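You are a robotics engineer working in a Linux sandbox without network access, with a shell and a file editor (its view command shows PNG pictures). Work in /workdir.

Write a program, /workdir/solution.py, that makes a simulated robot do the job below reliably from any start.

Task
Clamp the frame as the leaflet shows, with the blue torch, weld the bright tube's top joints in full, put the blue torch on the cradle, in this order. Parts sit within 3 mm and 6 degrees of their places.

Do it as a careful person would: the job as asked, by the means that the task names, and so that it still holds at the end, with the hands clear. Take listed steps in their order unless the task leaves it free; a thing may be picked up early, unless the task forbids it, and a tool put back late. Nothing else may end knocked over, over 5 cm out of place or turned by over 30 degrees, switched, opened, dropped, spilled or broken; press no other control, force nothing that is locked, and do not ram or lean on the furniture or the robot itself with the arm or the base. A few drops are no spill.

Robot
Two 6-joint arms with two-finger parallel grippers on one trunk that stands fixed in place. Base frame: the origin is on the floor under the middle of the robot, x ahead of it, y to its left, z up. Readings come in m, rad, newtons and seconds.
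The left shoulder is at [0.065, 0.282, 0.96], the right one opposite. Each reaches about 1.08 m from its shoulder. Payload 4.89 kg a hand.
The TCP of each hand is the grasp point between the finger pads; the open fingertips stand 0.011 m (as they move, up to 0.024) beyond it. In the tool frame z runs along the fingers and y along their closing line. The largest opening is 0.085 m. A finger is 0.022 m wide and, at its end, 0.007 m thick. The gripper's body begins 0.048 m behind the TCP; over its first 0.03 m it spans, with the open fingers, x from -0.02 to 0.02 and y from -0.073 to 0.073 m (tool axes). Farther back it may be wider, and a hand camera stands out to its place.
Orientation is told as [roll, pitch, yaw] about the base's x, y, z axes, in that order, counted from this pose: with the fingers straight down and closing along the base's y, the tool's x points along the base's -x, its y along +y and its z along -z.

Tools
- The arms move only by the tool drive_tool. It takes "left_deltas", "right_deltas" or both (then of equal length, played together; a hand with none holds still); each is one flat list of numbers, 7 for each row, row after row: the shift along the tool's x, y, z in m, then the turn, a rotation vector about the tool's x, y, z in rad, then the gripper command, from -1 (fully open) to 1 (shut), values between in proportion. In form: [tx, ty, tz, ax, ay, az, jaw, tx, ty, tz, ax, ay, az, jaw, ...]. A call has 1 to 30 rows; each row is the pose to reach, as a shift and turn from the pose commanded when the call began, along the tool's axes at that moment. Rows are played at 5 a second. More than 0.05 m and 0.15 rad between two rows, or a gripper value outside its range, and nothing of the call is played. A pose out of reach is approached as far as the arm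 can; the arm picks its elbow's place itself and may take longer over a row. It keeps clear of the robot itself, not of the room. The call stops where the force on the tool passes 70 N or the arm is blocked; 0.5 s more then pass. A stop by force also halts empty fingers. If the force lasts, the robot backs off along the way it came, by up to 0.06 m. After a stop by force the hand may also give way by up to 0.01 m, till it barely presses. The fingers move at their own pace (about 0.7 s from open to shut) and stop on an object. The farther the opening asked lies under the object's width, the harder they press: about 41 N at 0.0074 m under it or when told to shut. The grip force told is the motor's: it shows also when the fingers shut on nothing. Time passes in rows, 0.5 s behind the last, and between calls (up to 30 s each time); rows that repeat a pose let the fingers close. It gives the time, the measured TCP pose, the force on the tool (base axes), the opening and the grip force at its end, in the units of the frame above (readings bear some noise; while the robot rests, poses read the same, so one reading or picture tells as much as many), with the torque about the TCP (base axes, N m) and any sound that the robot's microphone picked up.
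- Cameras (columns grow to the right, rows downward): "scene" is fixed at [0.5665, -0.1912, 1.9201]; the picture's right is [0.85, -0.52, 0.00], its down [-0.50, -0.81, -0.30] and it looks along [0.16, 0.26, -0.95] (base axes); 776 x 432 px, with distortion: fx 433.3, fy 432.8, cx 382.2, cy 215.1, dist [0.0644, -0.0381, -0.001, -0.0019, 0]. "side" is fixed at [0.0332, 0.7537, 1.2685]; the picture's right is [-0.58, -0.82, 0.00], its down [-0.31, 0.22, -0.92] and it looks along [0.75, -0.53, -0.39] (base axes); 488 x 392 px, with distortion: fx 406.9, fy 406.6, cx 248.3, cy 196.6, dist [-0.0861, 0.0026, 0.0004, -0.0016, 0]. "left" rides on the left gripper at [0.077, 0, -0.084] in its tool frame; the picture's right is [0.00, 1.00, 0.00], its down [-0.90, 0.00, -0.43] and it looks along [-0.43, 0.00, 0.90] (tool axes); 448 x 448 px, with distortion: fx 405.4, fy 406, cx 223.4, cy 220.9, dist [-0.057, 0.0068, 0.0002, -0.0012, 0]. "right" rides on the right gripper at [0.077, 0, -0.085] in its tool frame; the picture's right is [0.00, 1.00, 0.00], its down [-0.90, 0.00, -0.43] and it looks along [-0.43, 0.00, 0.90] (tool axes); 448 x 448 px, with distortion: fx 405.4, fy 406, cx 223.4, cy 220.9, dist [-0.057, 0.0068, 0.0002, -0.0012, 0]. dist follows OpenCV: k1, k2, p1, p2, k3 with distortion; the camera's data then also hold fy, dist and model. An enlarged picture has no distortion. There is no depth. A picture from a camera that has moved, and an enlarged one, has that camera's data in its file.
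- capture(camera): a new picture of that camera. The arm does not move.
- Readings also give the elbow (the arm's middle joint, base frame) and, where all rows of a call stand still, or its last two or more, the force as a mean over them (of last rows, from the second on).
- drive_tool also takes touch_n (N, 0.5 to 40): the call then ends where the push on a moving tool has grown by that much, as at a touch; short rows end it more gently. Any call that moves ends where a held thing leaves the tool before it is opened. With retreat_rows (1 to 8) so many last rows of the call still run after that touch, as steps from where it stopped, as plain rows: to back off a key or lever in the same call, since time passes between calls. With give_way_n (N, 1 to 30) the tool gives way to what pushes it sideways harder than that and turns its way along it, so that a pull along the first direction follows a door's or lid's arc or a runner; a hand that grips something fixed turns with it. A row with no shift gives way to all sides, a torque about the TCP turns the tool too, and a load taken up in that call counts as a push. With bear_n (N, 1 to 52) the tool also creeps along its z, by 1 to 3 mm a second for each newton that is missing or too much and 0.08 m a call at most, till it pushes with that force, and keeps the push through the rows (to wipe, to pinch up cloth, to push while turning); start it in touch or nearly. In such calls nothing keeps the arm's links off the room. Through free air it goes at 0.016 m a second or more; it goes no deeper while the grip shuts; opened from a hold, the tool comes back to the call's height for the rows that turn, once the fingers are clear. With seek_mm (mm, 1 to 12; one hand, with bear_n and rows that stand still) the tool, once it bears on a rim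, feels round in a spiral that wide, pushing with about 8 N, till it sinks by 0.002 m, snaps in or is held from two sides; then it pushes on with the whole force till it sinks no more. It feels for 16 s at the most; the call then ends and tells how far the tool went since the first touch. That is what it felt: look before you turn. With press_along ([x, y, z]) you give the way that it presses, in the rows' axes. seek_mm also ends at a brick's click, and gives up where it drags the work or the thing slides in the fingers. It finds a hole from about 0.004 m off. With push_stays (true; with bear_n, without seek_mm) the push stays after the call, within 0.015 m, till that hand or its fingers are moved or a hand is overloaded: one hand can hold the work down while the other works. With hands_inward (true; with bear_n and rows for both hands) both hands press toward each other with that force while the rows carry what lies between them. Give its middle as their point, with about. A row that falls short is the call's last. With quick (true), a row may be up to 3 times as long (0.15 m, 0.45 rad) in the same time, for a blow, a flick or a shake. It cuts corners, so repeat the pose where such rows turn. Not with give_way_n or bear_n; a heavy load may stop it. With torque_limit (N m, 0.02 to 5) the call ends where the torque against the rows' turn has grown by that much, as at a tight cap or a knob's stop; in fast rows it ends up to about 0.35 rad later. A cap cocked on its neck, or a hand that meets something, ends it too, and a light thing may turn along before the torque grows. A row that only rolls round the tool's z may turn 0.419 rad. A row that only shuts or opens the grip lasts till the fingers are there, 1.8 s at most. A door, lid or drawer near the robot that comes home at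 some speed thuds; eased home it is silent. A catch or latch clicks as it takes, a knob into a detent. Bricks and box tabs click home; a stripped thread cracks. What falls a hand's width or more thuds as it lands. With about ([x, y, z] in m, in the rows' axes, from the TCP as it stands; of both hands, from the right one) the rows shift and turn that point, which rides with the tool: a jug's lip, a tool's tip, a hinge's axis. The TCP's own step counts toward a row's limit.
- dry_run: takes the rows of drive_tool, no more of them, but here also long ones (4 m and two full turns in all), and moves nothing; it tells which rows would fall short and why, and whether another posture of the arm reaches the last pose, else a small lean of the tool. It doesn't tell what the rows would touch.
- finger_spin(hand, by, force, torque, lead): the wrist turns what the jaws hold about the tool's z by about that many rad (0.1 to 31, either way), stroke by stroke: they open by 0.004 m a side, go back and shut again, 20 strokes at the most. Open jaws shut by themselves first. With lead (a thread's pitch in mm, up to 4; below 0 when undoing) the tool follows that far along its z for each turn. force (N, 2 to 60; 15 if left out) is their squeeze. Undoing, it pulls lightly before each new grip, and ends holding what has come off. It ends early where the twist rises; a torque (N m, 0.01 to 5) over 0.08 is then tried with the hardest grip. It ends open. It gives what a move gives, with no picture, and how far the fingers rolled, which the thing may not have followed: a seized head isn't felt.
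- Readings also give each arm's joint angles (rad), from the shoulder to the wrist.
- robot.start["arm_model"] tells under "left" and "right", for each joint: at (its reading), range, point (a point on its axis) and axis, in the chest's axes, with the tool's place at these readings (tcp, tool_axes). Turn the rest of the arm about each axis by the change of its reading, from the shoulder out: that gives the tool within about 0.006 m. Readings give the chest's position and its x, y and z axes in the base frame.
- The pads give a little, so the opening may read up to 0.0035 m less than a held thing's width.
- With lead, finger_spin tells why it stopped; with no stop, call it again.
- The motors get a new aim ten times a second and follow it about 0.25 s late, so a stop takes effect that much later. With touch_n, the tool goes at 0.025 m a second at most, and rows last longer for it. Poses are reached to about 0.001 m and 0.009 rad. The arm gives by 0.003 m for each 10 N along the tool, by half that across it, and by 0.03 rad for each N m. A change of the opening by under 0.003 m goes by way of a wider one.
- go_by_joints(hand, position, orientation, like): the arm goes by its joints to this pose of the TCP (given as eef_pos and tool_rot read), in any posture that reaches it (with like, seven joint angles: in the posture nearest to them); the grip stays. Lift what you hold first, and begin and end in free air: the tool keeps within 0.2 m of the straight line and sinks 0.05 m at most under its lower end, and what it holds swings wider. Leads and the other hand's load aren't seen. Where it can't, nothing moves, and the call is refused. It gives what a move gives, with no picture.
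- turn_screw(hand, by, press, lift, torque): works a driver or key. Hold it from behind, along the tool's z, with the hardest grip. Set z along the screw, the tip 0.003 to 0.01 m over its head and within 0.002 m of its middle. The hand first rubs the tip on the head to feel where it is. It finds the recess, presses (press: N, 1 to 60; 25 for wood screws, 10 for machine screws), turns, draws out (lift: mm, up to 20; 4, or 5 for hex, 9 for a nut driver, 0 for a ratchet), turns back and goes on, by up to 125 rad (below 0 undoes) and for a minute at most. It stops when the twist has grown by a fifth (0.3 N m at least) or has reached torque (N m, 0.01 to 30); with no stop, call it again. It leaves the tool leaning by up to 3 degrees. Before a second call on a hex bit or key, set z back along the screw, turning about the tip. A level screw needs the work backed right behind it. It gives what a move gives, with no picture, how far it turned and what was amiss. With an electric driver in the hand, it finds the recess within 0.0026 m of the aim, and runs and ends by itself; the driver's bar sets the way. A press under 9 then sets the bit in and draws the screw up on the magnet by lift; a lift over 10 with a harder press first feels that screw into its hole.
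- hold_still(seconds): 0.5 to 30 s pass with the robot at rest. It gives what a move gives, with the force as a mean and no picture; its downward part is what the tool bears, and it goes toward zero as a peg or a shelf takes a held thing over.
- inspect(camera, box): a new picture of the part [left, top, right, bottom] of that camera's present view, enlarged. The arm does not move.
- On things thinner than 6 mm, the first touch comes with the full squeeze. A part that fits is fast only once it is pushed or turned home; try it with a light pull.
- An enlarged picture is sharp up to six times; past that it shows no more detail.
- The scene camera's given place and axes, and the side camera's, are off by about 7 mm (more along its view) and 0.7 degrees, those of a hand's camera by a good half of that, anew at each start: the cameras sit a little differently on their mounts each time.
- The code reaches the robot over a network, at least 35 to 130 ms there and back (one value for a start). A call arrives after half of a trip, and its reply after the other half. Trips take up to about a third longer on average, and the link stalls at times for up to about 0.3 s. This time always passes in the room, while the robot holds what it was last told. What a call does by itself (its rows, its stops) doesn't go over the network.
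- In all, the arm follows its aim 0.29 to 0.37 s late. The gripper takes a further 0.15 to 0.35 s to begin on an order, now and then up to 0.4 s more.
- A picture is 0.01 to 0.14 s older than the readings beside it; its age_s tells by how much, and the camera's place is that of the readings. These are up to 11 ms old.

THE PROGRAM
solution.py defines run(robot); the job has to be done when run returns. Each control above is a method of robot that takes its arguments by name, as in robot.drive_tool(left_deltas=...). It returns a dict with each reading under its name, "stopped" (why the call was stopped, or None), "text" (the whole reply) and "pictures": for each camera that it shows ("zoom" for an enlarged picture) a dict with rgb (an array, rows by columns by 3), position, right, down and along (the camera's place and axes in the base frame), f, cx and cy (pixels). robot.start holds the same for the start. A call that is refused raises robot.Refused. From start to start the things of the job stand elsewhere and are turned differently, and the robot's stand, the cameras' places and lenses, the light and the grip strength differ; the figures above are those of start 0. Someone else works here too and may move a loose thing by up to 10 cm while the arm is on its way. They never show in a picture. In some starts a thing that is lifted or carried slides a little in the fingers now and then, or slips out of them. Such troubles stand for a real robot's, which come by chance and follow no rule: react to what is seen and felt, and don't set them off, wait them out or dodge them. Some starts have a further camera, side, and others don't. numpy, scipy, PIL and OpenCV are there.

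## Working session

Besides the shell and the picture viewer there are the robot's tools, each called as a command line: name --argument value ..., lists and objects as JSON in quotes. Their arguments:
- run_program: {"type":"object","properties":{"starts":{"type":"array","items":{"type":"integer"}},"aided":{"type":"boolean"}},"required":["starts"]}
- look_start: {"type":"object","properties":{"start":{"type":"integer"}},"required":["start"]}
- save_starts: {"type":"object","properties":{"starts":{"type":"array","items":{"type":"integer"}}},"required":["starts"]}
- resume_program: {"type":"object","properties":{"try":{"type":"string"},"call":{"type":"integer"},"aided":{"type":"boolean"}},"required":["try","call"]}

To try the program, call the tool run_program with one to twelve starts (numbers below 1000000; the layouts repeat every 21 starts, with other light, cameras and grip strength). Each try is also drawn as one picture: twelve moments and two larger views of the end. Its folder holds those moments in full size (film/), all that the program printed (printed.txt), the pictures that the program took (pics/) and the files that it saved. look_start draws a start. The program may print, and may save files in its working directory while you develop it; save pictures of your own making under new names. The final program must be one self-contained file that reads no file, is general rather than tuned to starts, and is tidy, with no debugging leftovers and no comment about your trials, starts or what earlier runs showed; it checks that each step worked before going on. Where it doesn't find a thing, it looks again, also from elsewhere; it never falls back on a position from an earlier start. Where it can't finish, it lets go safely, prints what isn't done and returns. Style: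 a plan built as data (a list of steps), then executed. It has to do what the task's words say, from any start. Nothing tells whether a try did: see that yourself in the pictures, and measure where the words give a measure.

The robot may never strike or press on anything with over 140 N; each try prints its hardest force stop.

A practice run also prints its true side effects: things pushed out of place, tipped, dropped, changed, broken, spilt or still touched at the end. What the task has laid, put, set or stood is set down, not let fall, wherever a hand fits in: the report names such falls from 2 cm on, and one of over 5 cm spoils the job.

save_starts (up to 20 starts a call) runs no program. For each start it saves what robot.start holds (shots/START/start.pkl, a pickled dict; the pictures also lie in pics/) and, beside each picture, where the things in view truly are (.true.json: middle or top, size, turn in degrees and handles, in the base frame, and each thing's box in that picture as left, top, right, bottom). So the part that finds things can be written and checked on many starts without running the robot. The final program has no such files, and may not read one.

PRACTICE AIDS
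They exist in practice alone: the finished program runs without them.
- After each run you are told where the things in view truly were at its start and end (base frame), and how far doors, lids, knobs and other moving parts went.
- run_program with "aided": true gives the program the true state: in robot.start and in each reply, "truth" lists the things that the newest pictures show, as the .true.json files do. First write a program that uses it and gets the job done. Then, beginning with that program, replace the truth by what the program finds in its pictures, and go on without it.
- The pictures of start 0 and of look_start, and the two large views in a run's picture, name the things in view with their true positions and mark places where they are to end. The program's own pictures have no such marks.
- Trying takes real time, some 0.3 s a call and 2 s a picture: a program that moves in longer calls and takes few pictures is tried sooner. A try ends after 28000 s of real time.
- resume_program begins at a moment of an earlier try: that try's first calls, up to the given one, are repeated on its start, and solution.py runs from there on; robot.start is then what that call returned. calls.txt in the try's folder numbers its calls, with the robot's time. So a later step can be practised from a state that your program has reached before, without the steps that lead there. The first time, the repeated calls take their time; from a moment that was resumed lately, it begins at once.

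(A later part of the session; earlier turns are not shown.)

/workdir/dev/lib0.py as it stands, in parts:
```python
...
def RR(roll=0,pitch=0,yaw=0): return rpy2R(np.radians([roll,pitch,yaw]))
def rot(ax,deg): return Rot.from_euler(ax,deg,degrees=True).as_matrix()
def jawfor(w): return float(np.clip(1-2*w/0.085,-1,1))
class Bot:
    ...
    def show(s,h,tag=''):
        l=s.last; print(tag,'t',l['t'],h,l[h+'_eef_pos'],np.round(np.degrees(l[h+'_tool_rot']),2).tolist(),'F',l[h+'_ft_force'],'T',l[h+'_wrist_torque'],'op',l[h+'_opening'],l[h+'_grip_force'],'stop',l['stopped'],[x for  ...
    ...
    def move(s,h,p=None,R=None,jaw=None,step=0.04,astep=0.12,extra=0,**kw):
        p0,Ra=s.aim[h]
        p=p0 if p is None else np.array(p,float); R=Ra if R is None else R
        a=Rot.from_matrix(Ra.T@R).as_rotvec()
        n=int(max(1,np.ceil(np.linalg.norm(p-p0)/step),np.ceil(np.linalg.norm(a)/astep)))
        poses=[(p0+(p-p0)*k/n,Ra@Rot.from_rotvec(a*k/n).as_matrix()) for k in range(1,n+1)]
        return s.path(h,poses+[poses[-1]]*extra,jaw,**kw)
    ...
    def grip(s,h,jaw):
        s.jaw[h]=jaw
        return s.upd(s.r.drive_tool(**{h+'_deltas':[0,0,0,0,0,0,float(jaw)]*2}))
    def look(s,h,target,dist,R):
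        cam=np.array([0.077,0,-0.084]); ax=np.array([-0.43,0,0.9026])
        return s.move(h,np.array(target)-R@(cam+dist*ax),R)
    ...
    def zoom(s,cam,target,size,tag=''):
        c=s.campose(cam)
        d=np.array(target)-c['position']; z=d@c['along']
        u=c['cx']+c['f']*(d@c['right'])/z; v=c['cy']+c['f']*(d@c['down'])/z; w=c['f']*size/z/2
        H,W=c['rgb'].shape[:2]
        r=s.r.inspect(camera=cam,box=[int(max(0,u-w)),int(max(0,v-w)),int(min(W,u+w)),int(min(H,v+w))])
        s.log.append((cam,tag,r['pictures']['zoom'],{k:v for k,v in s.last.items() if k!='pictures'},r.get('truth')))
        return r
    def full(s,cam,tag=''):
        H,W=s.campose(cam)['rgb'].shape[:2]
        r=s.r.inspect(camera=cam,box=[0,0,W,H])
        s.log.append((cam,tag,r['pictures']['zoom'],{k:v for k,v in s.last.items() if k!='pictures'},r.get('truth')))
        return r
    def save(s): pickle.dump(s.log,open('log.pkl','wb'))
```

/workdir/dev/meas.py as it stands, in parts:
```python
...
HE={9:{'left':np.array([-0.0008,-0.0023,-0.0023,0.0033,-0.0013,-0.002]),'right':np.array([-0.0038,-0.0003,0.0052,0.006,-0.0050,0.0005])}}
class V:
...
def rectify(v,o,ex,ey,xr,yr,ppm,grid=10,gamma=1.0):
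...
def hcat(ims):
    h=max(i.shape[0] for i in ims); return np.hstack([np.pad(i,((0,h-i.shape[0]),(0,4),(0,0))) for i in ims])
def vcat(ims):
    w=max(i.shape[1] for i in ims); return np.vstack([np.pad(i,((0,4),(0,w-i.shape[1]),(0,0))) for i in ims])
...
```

View /workdir/m1.png

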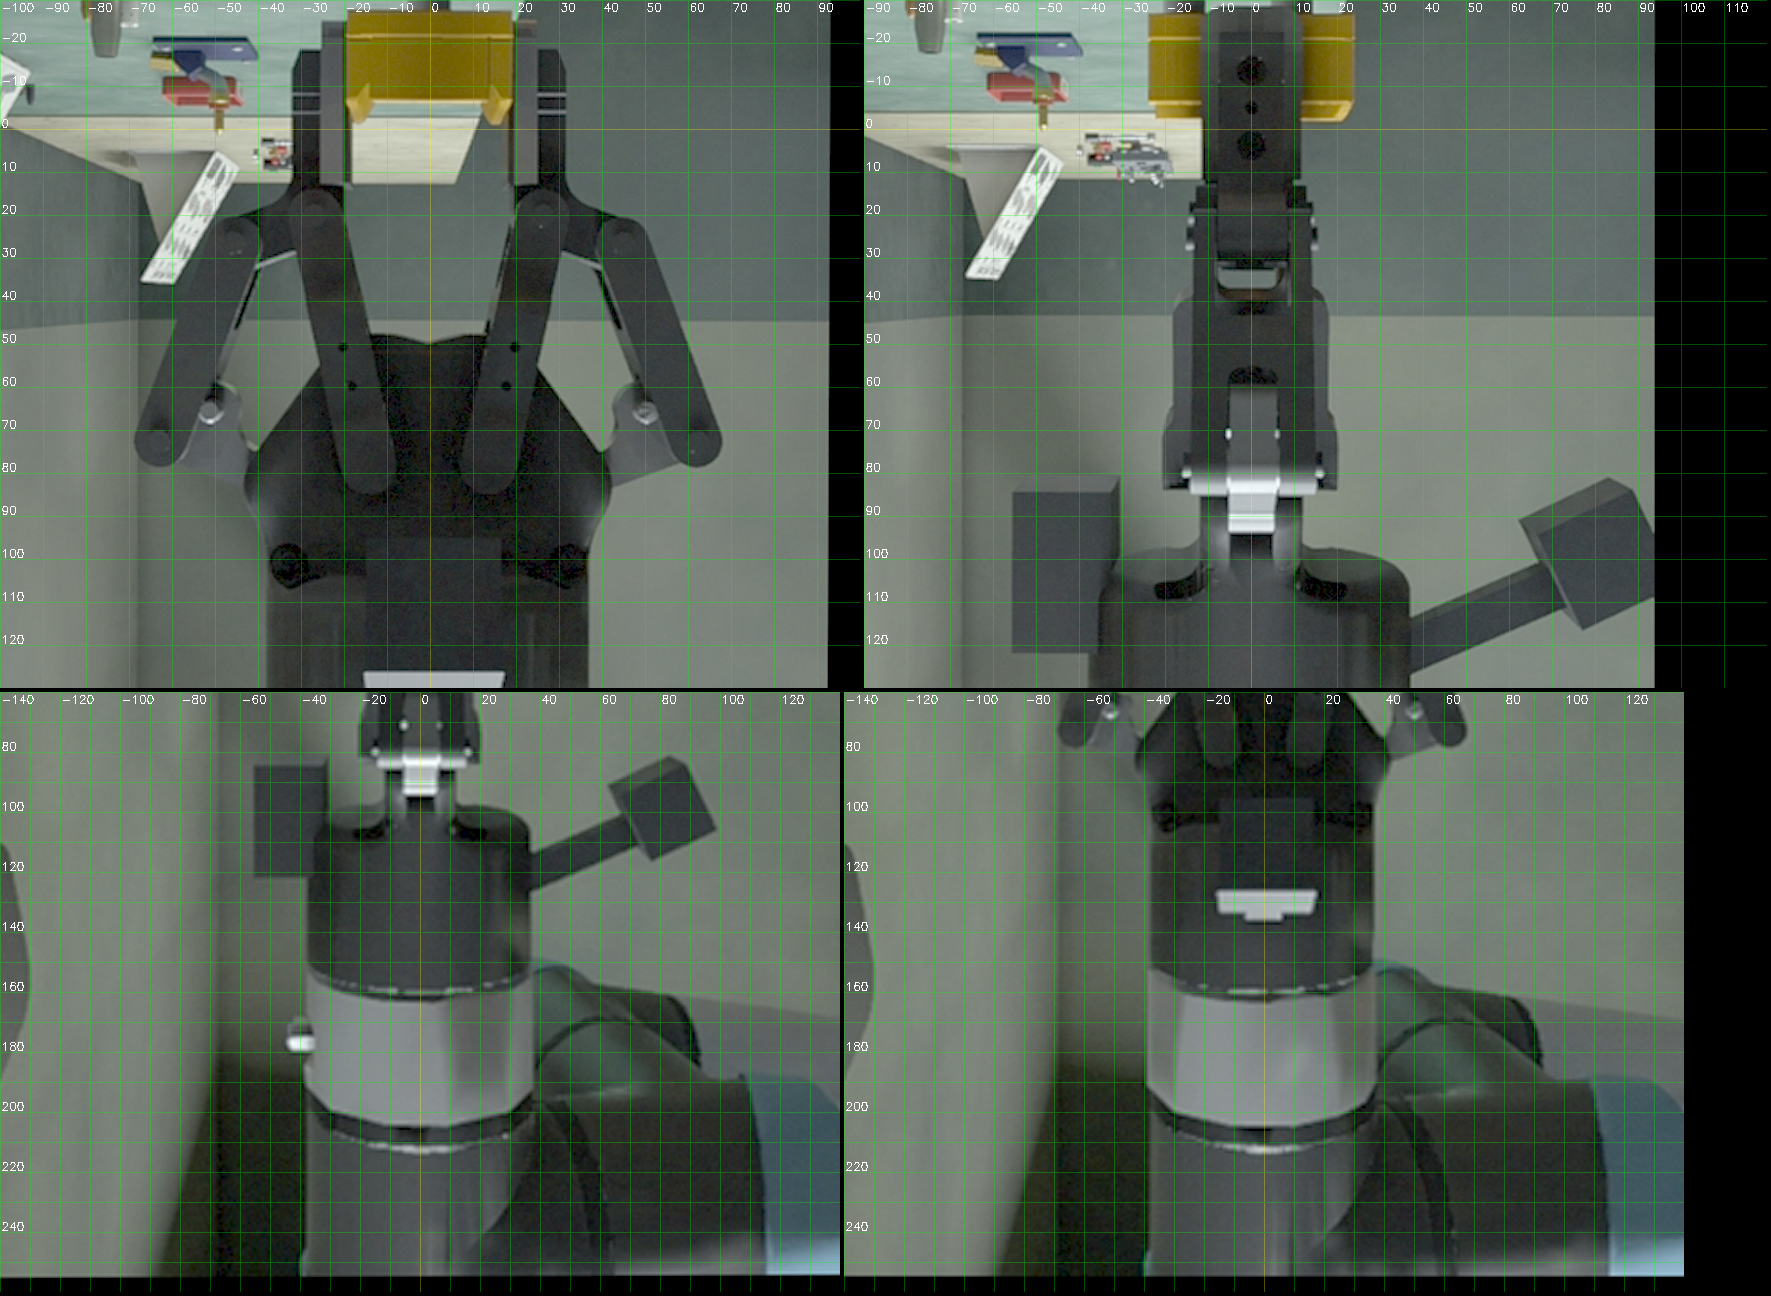

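View /workdir/m2.png

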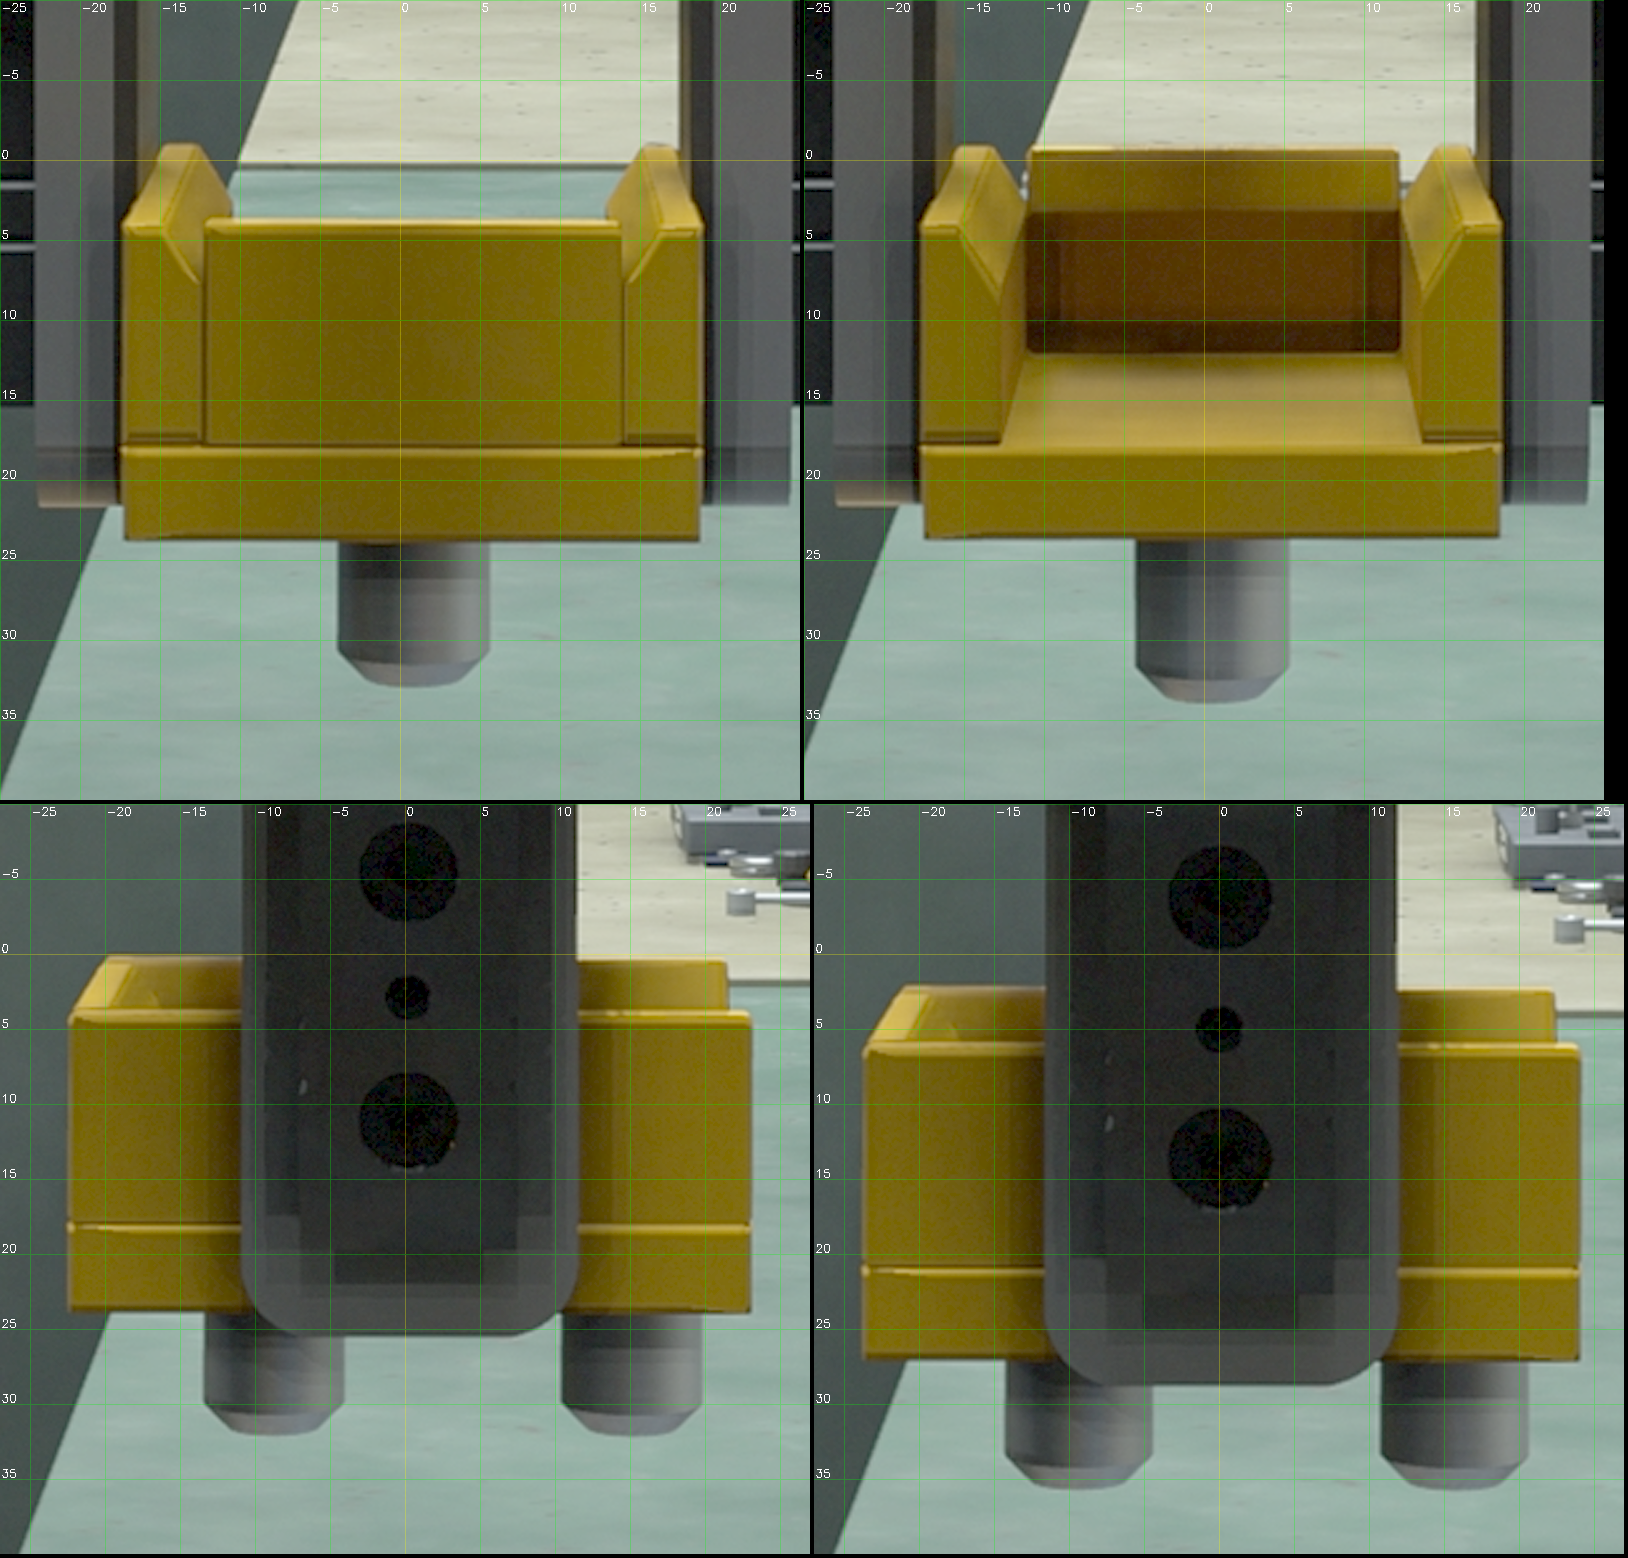

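```bash
cd /workdir; cat > dev/e5.py <<'E'
def run(robot):
    b=Bot(robot); L='left'; Rr='right'
    b.move(Rr,[0.5,-0.5,1.1],RR()); b.move(L,[0.45,0.5,1.1],RR())
    b.zoom('scene',[0.95,0.1,0.75],0.75,'top'); b.zoom('scene',[0.98,-0.35,0.75],0.6,'top'); b.zoom('scene',[0.845,0.1,0.77],0.45,'top')
    R=rot('y',-68)@RR(0,0,180)@np.eye(3)
    R=RR(0,-50,0)
    b.look(L,[0.817,0.27,0.84],0.36,R); b.show(L); b.zoom(L,[0.817,0.27,0.84],0.2,'clamp')
    b.move(L,[0.45,0.5,1.1],RR())
    b.look(Rr,[0.925,-0.25,0.84],0.42,R); b.show(Rr); b.zoom(Rr,[0.925,-0.25,0.81],0.34,'torch'); b.zoom(Rr,[0.925,-0.18,0.81],0.16,'torch'); b.zoom(Rr,[0.925,-0.34,0.81],0.16,'torch'); b.full(Rr,'back')
    b.move(Rr,[0.6,-0.4,1.05],RR())
    R=rot('z',75)@RR(0,-45,0)
    b.look(Rr,[0.925,-0.33,0.82],0.33,R); b.show(Rr); b.zoom(Rr,[0.925,-0.33,0.81],0.16,'cradle')
    b.move(Rr,[0.7,-0.4,1.1],RR(0,0,0))
    R=RR(0,-25,0)@rot('z',150)
    b.move(Rr,None,RR(0,-25,0)@rot('z',75)); b.look(Rr,[0.925,-0.25,0.82],0.30,R); b.show(Rr); b.full(Rr,'torchtop')
    b.save()
E
cat dev/lib0.py dev/e5.py > solution.py
```

```text
(no output)
```

run_program --starts '[9]' --aided true

```text
start 9: the program ran to its end; ended at 27 s after 20 calls; force stops 0; side effects: none; picture: runs/007_start9/film.png
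truly, at the start (base frame, m): yellow nest middle [0.676, 0.232, 0.757], turned 0.0 degrees; yellow nest middle [0.676, 0.142, 0.757], turned 0.0 degrees; yellow nest middle [0.656, -0.232, 0.756], turned -108.0 degrees; yellow nest middle [0.835, -0.19, 0.756], turned 104.0 degrees; dark beam middle [0.905, 0.372, 0.752], turned -156.0 degrees; dark beam middle [0.762, 0.513, 0.752], turned 97.0 degrees; bright tube middle [0.72, 0.337, 0.752], turned -159.0 degrees; blue torch middle [0.925, -0.259, 0.806], turned -90.0 degrees; cradle top [0.925, -0.27, 0.813], turned -90.0 degrees; left fixture clamp arm middle [0.817, 0.218, 0.861], turned to 80.0 degrees (shut -2.0, open 82.0); left fixture clamp lever middle [0.817, 0.313, 0.833], turned to 60.0 degrees (shut 0.0, open 60.0); right fixture clamp arm middle [0.817, -0.018, 0.861], turned to 80.0 degrees (shut -2.0, open 82.0); right fixture clamp lever middle [0.817, -0.113, 0.833], turned to 60.0 degrees (shut 0.0, open 60.0)
truly, at the end (base frame, m): yellow nest middle [0.676, 0.232, 0.757], turned 0.0 degrees; yellow nest middle [0.676, 0.142, 0.757], turned 0.0 degrees; yellow nest middle [0.656, -0.232, 0.756], turned -108.0 degrees; yellow nest middle [0.835, -0.19, 0.756], turned 104.0 degrees; dark beam middle [0.905, 0.372, 0.752], turned -156.0 degrees; dark beam middle [0.762, 0.513, 0.752], turned 97.0 degrees; bright tube middle [0.72, 0.337, 0.752], turned -159.0 degrees; blue torch middle [0.925, -0.259, 0.806], turned -90.0 degrees; cradle top [0.925, -0.27, 0.813], turned -90.0 degrees; blue torch trigger middle [0.925, -0.24, 0.853], slid to -0.0 (shut 0.0, open 0.005); right fixture clamp lever middle [0.817, -0.113, 0.833], turned to 60.0 degrees (shut 0.0, open 60.0); right fixture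 clamp arm middle [0.817, -0.018, 0.861], turned to 80.0 degrees (shut -2.0, open 82.0); orange welder switch middle [1.158, -0.194, 0.88], turned to 90.0 degrees (shut 0.0, open 90.0); orange welder dial middle [1.158, -0.268, 0.88], turned to -0.0 degrees (shut -120.0, open 120.0); blue torch lead middle [1.064, -0.451, 0.76]
truly, parts that move: left fixture clamp arm turns from -2 (shut) to 82 (open) degrees: 80 at the start, 80 to 80 on the way, 80 at the end; left fixture clamp lever turns from 0 (shut) to 60 (open) degrees: 60 at the start, 60 to 60 on the way, 60 at the end; right fixture clamp arm turns from -2 (shut) to 82 (open) degrees: 80 at the start, 80 to 80 on the way, 80 at the end; right fixture clamp lever turns from 0 (shut) to 60 (open) degrees: 60 at the start, 60 to 60 on the way, 60 at the end; blue torch trigger slides from 0 (shut) to 5 (open) mm: -0 at the start, -0 to -0 on the way, -0 at the end; orange welder dial turns from -120 (shut) to 120 (open) degrees: -0 at the start, -0 to -0 on the way, -0 at the end; orange welder switch turns from 0 (shut) to 90 (open) degrees: 90 at the start, 90 to 90 on the way, 90 at the end
 t 7.1 left [0.5808, 0.2692, 0.9355] [0.0, -49.9, 0.11] F [-0.6, 0.8, 0.6] T [-0.02, 0.01, -0.02] op 0.0852 0.2 stop None []
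 t 11.9 right [0.6321, -0.2495, 0.95] [-0.17, -49.79, -0.11] F [0.5, 0.3, 1.1] T [0.0, 0.04, 0.01] op 0.0852 0.0 stop None []
 t 17.8 right [0.875, -0.5205, 0.9249] [0.0, -45.21, 74.89] F [-0.9, -0.1, -0.3] T [0.03, 0.05, 0.04] op 0.0852 0.0 stop None []
 t 27.0 right [0.8874, -0.2235, 1.0088] [13.18, 21.49, -147.71] F [0.0, 0.6, -0.4] T [-0.02, 0.03, 0.03] op 0.0852 0.0 stop None []
```

```bash
cd /workdir; cat > dev/a5.py <<'E'
from meas import *
log=pickle.load(open('runs/007_start9/log.pkl','rb'))
def tv(i):
    cam,tag,c,l,tr=log[i]; return V(c,HE[9].get(cam))
a=[rectify(tv(3),[0.817,0.1,0.772],[0,1,0],[0,0,-1],(70,280),(-150,40),4.2,gamma=0.8),
 rectify(tv(5),[0.925,-0.27,0.74],[0,1,0],[0,0,-1],(10,170),(-130,10),5.5,gamma=0.8)]
b=[rectify(tv(6),[0.925,-0.27,0.74],[0,1,0],[0,0,-1],(-160,10),(-130,10),5,gamma=0.8),
 rectify(tv(8),[0.925,-0.36,0.74],[1,0,0],[0,0,-1],(-70,70),(-130,10),5,gamma=0.8)]
cv2.imwrite('m1.png',vcat([hcat(a),hcat(b)]))
a=[rectify(tv(2),[0.845,0.1,0.772],[0,-1,0],[-1,0,0],(-290,290),(-160,240),2.6,grid=20,gamma=0.8)]
b=[rectify(tv(9),[0.925,-0.27,0.83],[0,1,0],[1,0,0],(-150,170),(-60,60),4.6,gamma=0.8)]
cv2.imwrite('m2.png',vcat([hcat(a),hcat(b)]))
E
python3 dev/a5.py
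```

```text
(no output)
```

View /workdir/m1.png

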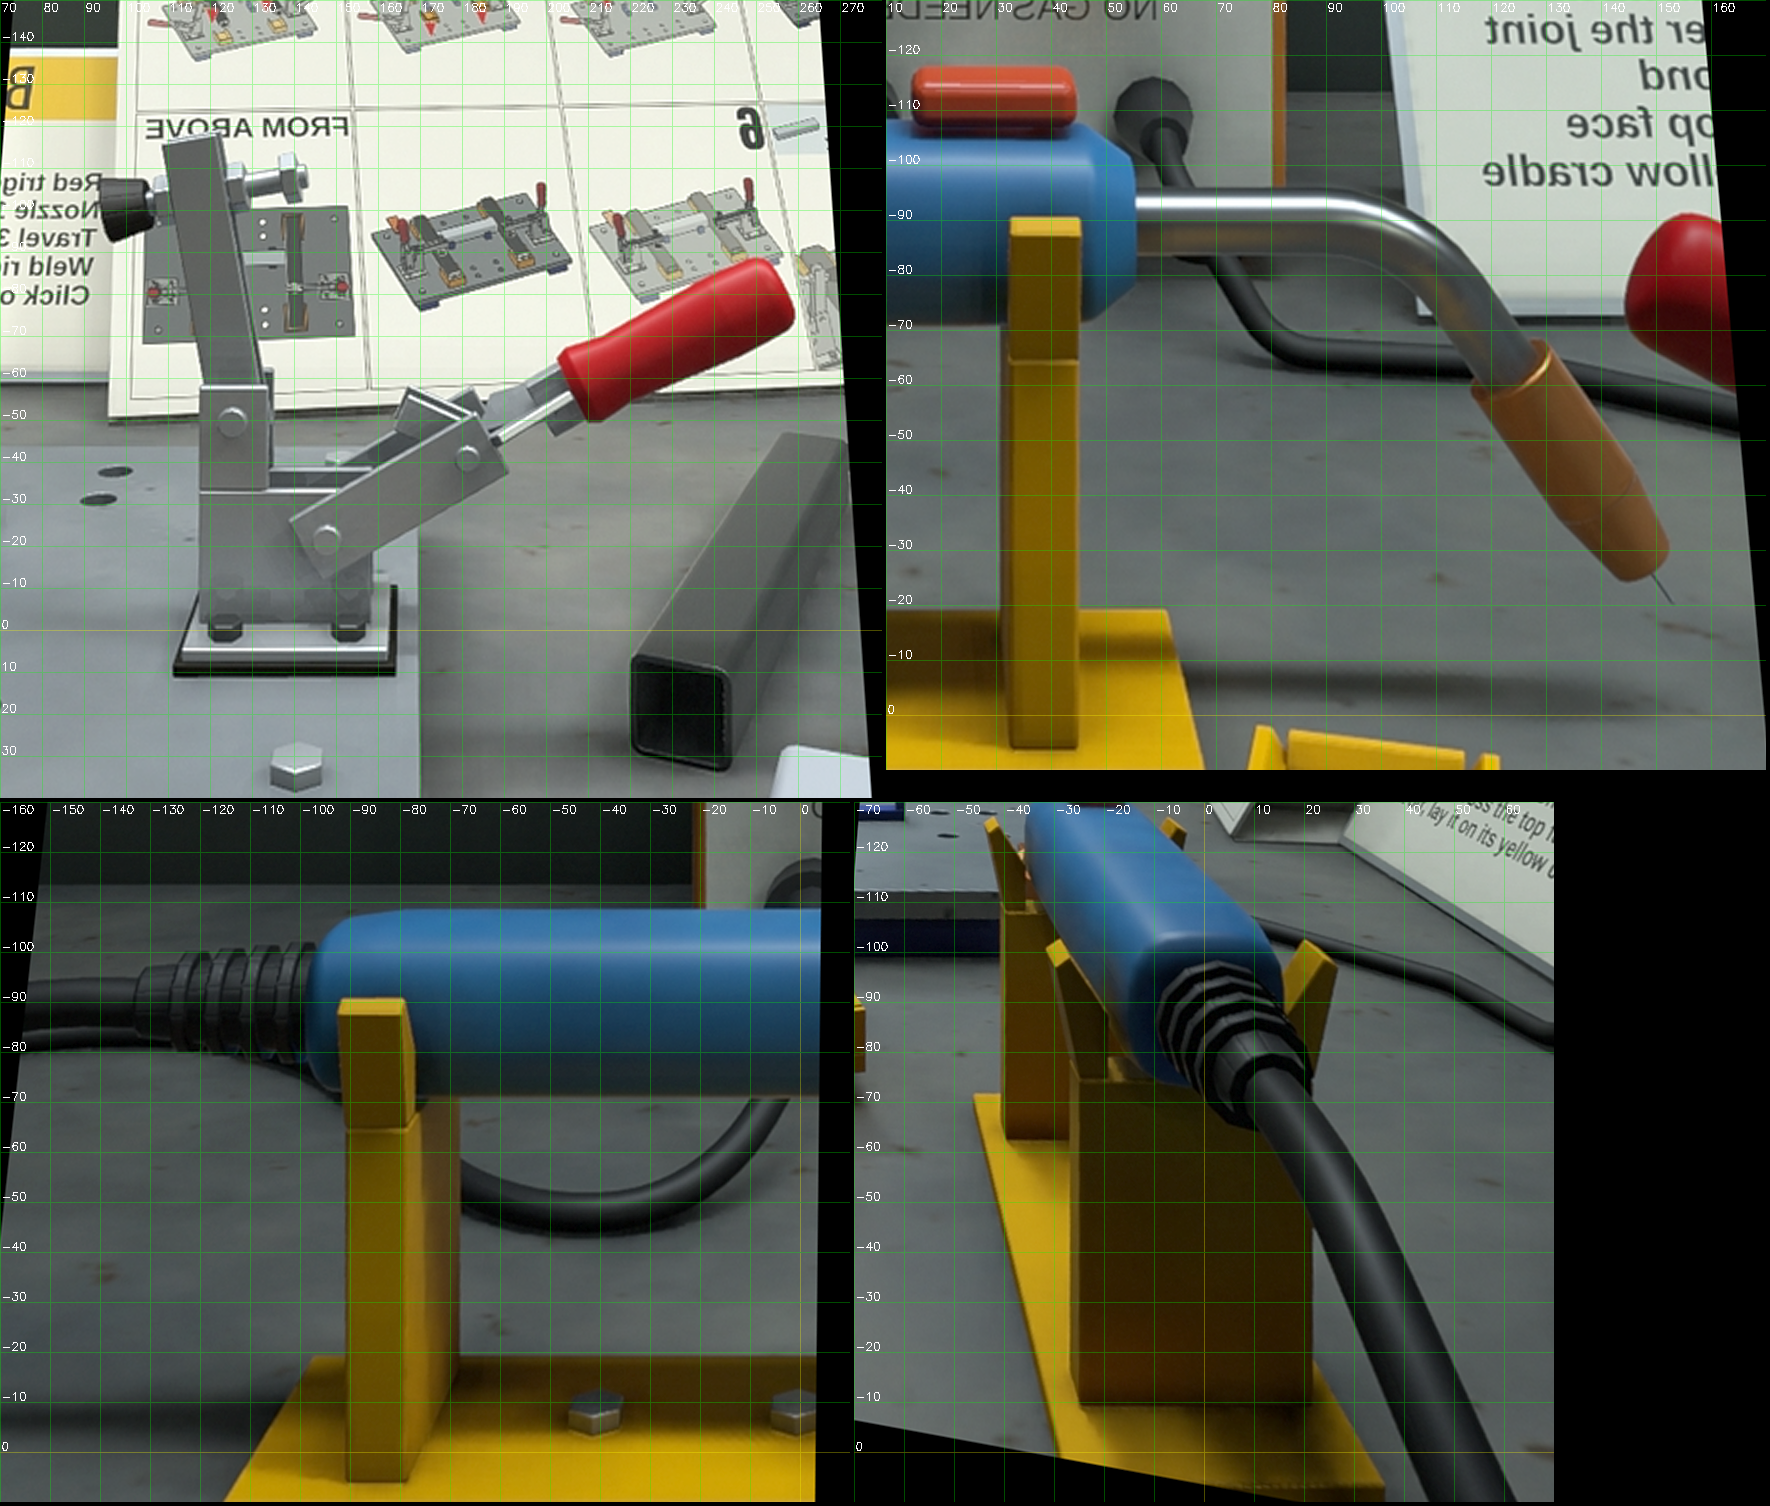

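View /workdir/m2.png

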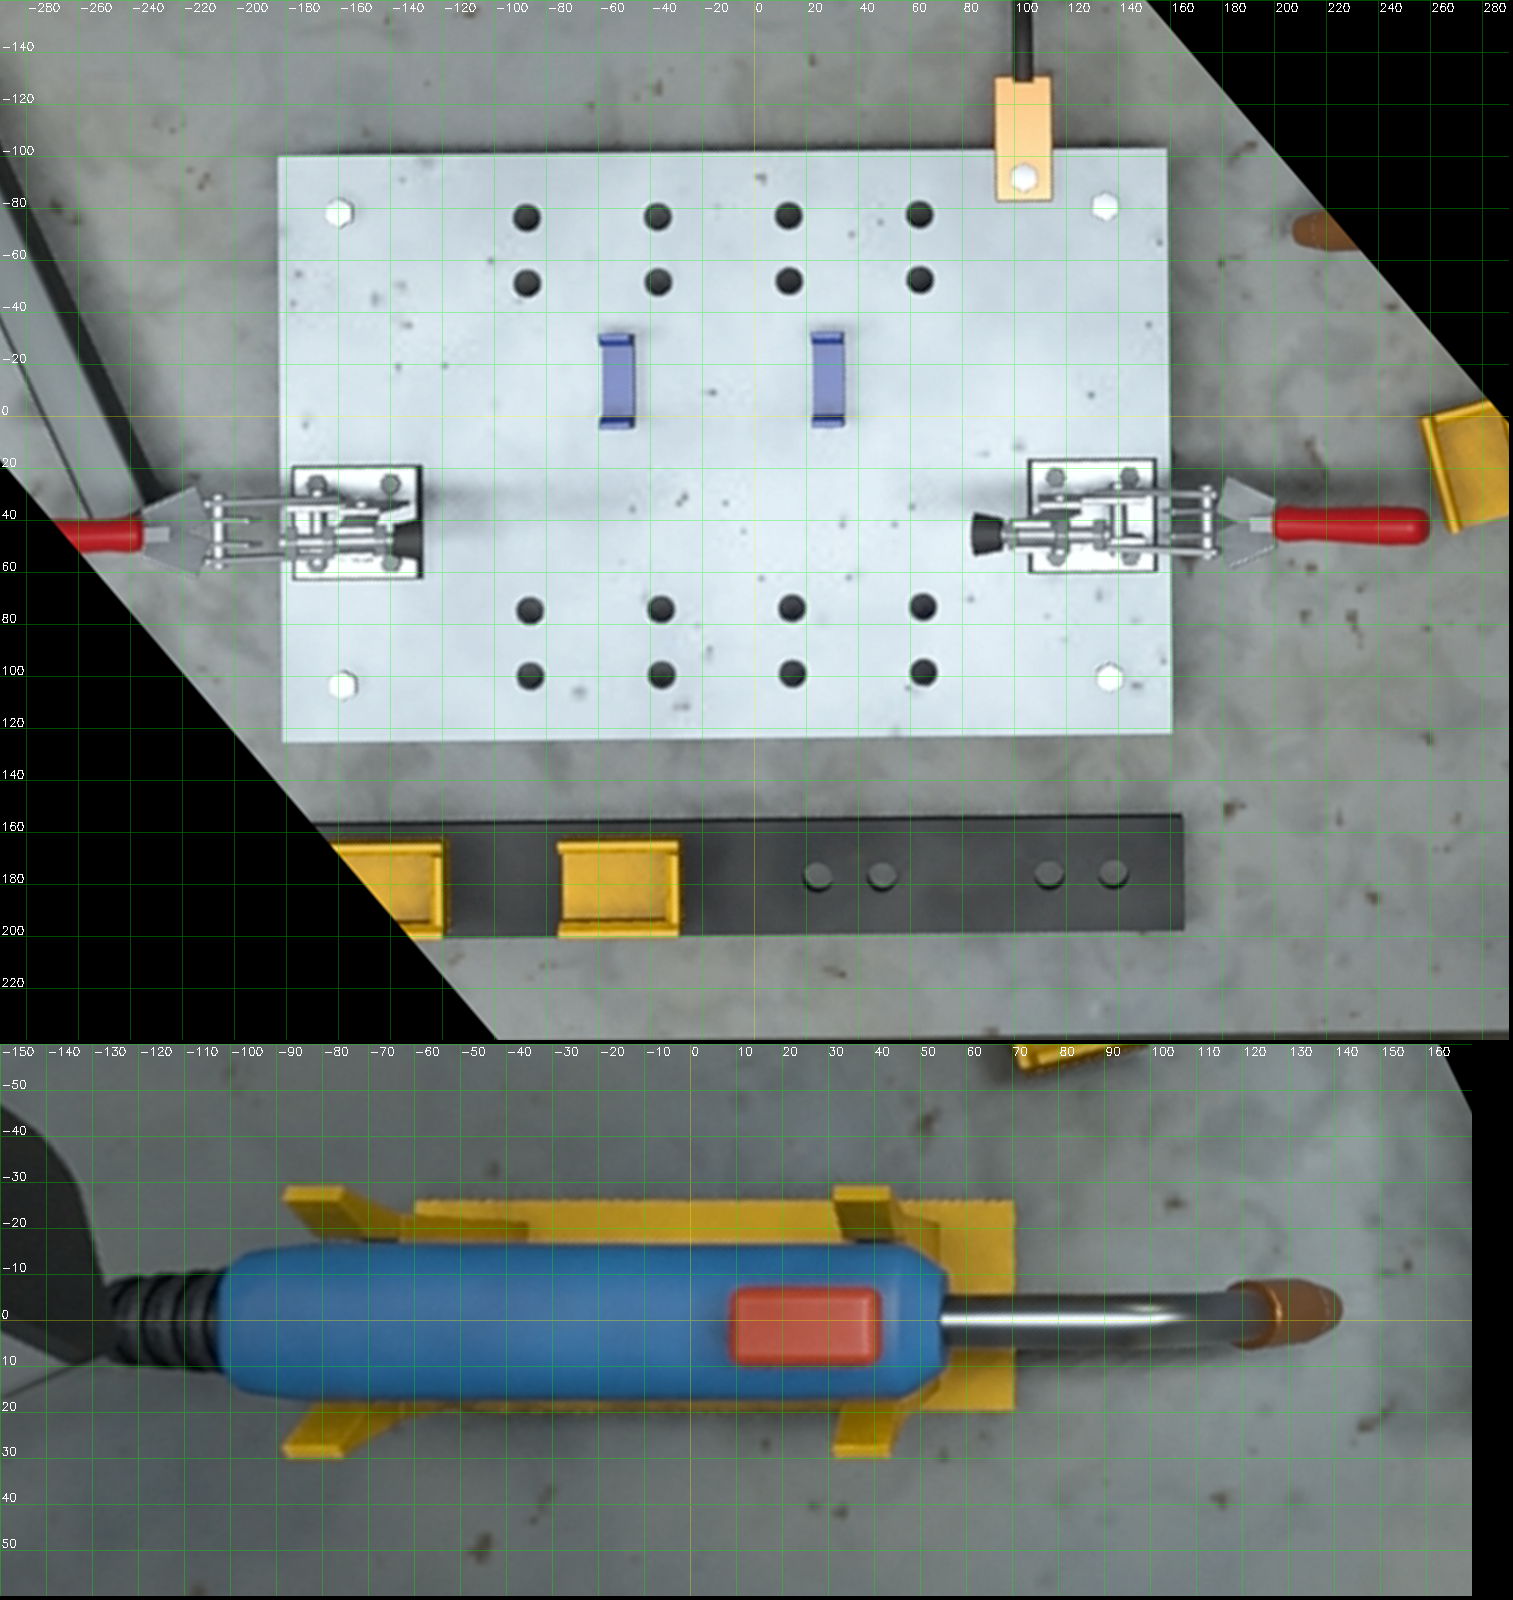

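```bash
cd /workdir; cat > dev/e6.py <<'E'
def Tm(p,R=np.eye(3)):
    T=np.eye(4); T[:3,:3]=R; T[:3,3]=p; return T
def tipz(w): return 0.011+np.sqrt(0.057**2-(w/2-0.006)**2)-0.0438
def G(x,ztip,w,flip,tilt=0):
    R=RR(0,tilt,0)@rot('z',180 if flip else 0)
    return Tm(np.array([x,0,ztip])-R[:,2]*tipz(w),R)
def pickplace(b,h,To,Tg,g,w,open1,open2,hi=0.96,err=(0,0,0),tag=''):
    A=To@g; B=Tg@g; B[:3,3]+=err
    b.move(h,[*A[:2,3],hi],A[:3,:3],jaw=jawfor(open1))
    b.move(h,A[:3,3]+[0,0,0.03]); b.move(h,A[:3,3],step=0.01); b.grip(h,1); b.show(h,tag+' grip')
    b.move(h,[*A[:2,3],hi],step=0.02); b.show(h,'lift')
    b.move(h,[*B[:2,3],hi],B[:3,:3]); b.move(h,B[:3,3]+[0,0,0.02],step=0.02); b.show(h,'above')
    b.full(h,tag)
    b.move(h,B[:3,3]-[0,0,0.004],step=0.003,touch_n=8); b.show(h,'touch want %s'%B[:3,3].round(4))
    b.grip(h,jawfor(open2)); b.show(h,'open')
    b.move(h,[*B[:2,3],hi],step=0.02)
def run(robot):
    b=Bot(robot); L='left'; Rr='right'; C=np.array([0.845,0.1,0.772])
    def nest(x,y,z,yaw):
        R=rot('z',yaw-90); return Tm(np.array([x,y,z])+R@[-0.00295,0,-0.0045],R)
    pickplace(b,L,nest(0.676,0.232,0.7565,0),Tm(C+[0.075,0.075,0]),G(0.003,0.004,0.036,0),0.036,0.05,0.046,tag='n1')
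    b.move(L,[0.6,0.35,1.0],RR())
    pickplace(b,Rr,nest(0.656,-0.232,0.7555,-108),Tm(C+[0.075,-0.075,0]),G(0.003,0.004,0.036,0,-8),0.036,0.05,0.046,tag='n2',err=(0,0.0015,0))
    pickplace(b,Rr,nest(0.835,-0.19,0.7555,104),Tm(C+[-0.075,-0.075,0],rot('z',180)),G(0.008,0.004,0.036,1,15),0.036,0.05,0.046,tag='n3',err=(0.001,0,0))
    b.move(Rr,[0.6,-0.35,1.0],RR())
    pickplace(b,L,nest(0.676,0.142,0.7565,0),Tm(C+[-0.075,0.075,0],rot('z',180)),G(0.008,0.004,0.036,1,15),0.036,0.05,0.046,tag='n4')
    pickplace(b,L,Tm([0.905,0.372,0.74],rot('z',24)),Tm(C+[0,-0.075,0.006]),G(0.02,0.010,0.025,1),0.025,0.04,0.031,tag='b1') if 0 else None
    b.save()
E
cat dev/lib0.py dev/e6.py > solution.py
```

```text
(no output)
```

run_program --starts '[9]' --aided true

```text
start 9: the program ran to its end; ended at 108 s after 47 calls; force stops 1, the hardest at 70 N; side effects: the machine was left at fault (unsafe small welder); picture: runs/008_start9/film.png
truly, at the start (base frame, m): yellow nest middle [0.676, 0.232, 0.757], turned 0.0 degrees; yellow nest middle [0.676, 0.142, 0.757], turned 0.0 degrees; yellow nest middle [0.656, -0.232, 0.756], turned -108.0 degrees; yellow nest middle [0.835, -0.19, 0.756], turned 104.0 degrees; dark beam middle [0.905, 0.372, 0.752], turned -156.0 degrees; dark beam middle [0.762, 0.513, 0.752], turned 97.0 degrees; bright tube middle [0.72, 0.337, 0.752], turned -159.0 degrees; blue torch middle [0.925, -0.259, 0.806], turned -90.0 degrees; cradle top [0.925, -0.27, 0.813], turned -90.0 degrees; left fixture clamp arm middle [0.817, 0.218, 0.861], turned to 80.0 degrees (shut -2.0, open 82.0); left fixture clamp lever middle [0.817, 0.313, 0.833], turned to 60.0 degrees (shut 0.0, open 60.0); right fixture clamp arm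 middle [0.817, -0.018, 0.861], turned to 80.0 degrees (shut -2.0, open 82.0); right fixture clamp lever middle [0.817, -0.113, 0.833], turned to 60.0 degrees (shut 0.0, open 60.0)
truly, at the end (base frame, m): yellow nest middle [0.814, 0.168, 0.787], turned 69.0 degrees; yellow nest middle [0.764, 0.173, 0.784], turned -95.0 degrees; yellow nest middle [0.914, 0.019, 0.788], turned 109.0 degrees; yellow nest middle [0.767, 0.041, 0.788], turned -90.0 degrees; dark beam middle [0.905, 0.372, 0.752], turned -156.0 degrees; dark beam middle [0.762, 0.513, 0.752], turned 97.0 degrees; bright tube middle [0.72, 0.337, 0.752], turned -159.0 degrees; blue torch middle [0.925, -0.258, 0.806], turned -90.0 degrees; cradle top [0.925, -0.27, 0.813], turned -90.0 degrees; left fixture clamp arm middle [0.817, 0.218, 0.861], turned to 80.0 degrees (shut -2.0, open 82.0); left fixture clamp lever middle [0.817, 0.313, 0.833], turned to 60.0 degrees (shut 0.0, open 60.0); right fixture clamp arm middle [0.817, -0.018, 0.861], turned to 80.0 degrees (shut -2.0, open 82.0); right fixture clamp lever middle [0.817, -0.113, 0.833], turned to 60.0 degrees (shut 0.0, open 60.0); blue torch trigger middle [0.925, -0.24, 0.853], slid to -0.0 (shut 0.0, open 0.005)
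truly, parts that move: left fixture clamp arm turns from -2 (shut) to 82 (open) degrees: 80 at the start, 80 to 80 on the way, 80 at the end; left fixture clamp lever turns from 0 (shut) to 60 (open) degrees: 60 at the start, 60 to 60 on the way, 60 at the end; right fixture clamp arm turns from -2 (shut) to 82 (open) degrees: 80 at the start, 80 to 80 on the way, 80 at the end; right fixture clamp lever turns from 0 (shut) to 60 (open) degrees: 60 at the start, 60 to 60 on the way, 60 at the end; blue torch trigger slides from 0 (shut) to 5 (open) mm: -0 at the start, -0 to 5 on the way, -0 at the end; orange welder switch turns from 0 (shut) to 90 (open) degrees: 90 at the start, 90 to 90 on the way, 90 at the end; orange welder dial turns from -120 (shut) to 120 (open) degrees: -0 at the start, -0 to -0 on the way, -0 at the end
rip t 70.1 right [0.8489, -0.1883, 0.785] [1.6, -11.52, 145.99] F [-1.1, -3.0, 11.8] T [-0.56, -1.13, -0.26] op 0.0054 40.6 stop None []
lift t 72.8 right [0.8462, -0.1875, 0.9594] [2.12, -13.92, 146.39] F [-0.1, -0.1, -1.1] T [-0.01, -0.02, 0.02] op 0.0054 40.6 stop None []
above t 80.0 right [0.7574, 0.0253, 0.8195] [-0.11, -15.18, 0.4] F [-0.3, -0.1, 3.4] T [0.0, 0.03, 0.01] op 0.0054 40.7 stop None []
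touch want [0.7571 0.025  0.7981] t 81.3 right [0.7574, 0.0249, 0.819] [-0.11, -15.18, 0.4] F [-0.1, -0.9, 1.7] T [0.0, 0.0, 0.0] op 0.0054 40.9 stop stopped in row 3 (right hand): the force on the tool changed by as much as was asked; the commanded pose now lies on the row's line, as far along as the tool got ["stopped in row 3 (right hand): the force on the tool changed by as much as was asked; the commanded pose now lies on the row's line, as far along as the tool got"]
open t 83.0 right [0.7574, 0.0249, 0.8191] [-0.11, -15.13, 0.4] F [0.6, -0.4, 0.1] T [0.02, 0.0, 0.03] op 0.0458 0.2 stop None []
n4 grip t 96.4 left [0.676, 0.1307, 0.7773] [0.11, -15.07, 90.07] F [-3.3, -0.1, 0.9] T [0.07, -0.42, -0.07] op 0.0409 43.1 stop None []
lift t 97.3 left [0.6764, 0.1311, 0.7784] [0.11, -15.01, 90.07] F [0.2, 0.2, -0.4] T [0.01, -0.03, 0.0] op 0.0361 42.6 stop stopped in row 2 (left hand): the force on the tool passed its limit at 70 N (the readings are from after the stop); the commanded pose is now the measured one ['stops so far: 1, the hardest at 70 N', 'stopped in row 2 (left hand): the force on the tool passed its limit at 70 N (the readings are from after the stop); the commanded pose is now the measured one']
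above t 102.9 left [0.756, 0.1748, 0.82] [-0.11, -15.3, 0.11] F [0.7, 1.1, 3.5] T [-0.06, -0.12, 0.02] op 0.0366 42.9 stop None ['stops so far: 1, the hardest at 70 N']
touch want [0.7561 0.175  0.7981] t 104.4 left [0.7564, 0.175, 0.817] [-0.11, -15.58, 0.23] F [0.1, 0.1, -1.3] T [0.01, 0.02, -0.01] op 0.0366 43.1 stop stopped in row 4 (left hand): the force on the tool changed by as much as was asked; the commanded pose now lies on the row's line, as far along as the tool got ['stops so far: 1, the hardest at 70 N', "stopped in row 4 (left hand): the force on the tool changed by as much as was asked; the commanded pose now lies on the row's line, as far along as the tool got"]
open t 105.8 left [0.7563, 0.1748, 0.8185] [-0.06, -14.9, 0.11] F [0.2, 0.2, -0.5] T [0.01, 0.01, -0.01] op 0.0455 0.0 stop None ['stops so far: 1, the hardest at 70 N']
```

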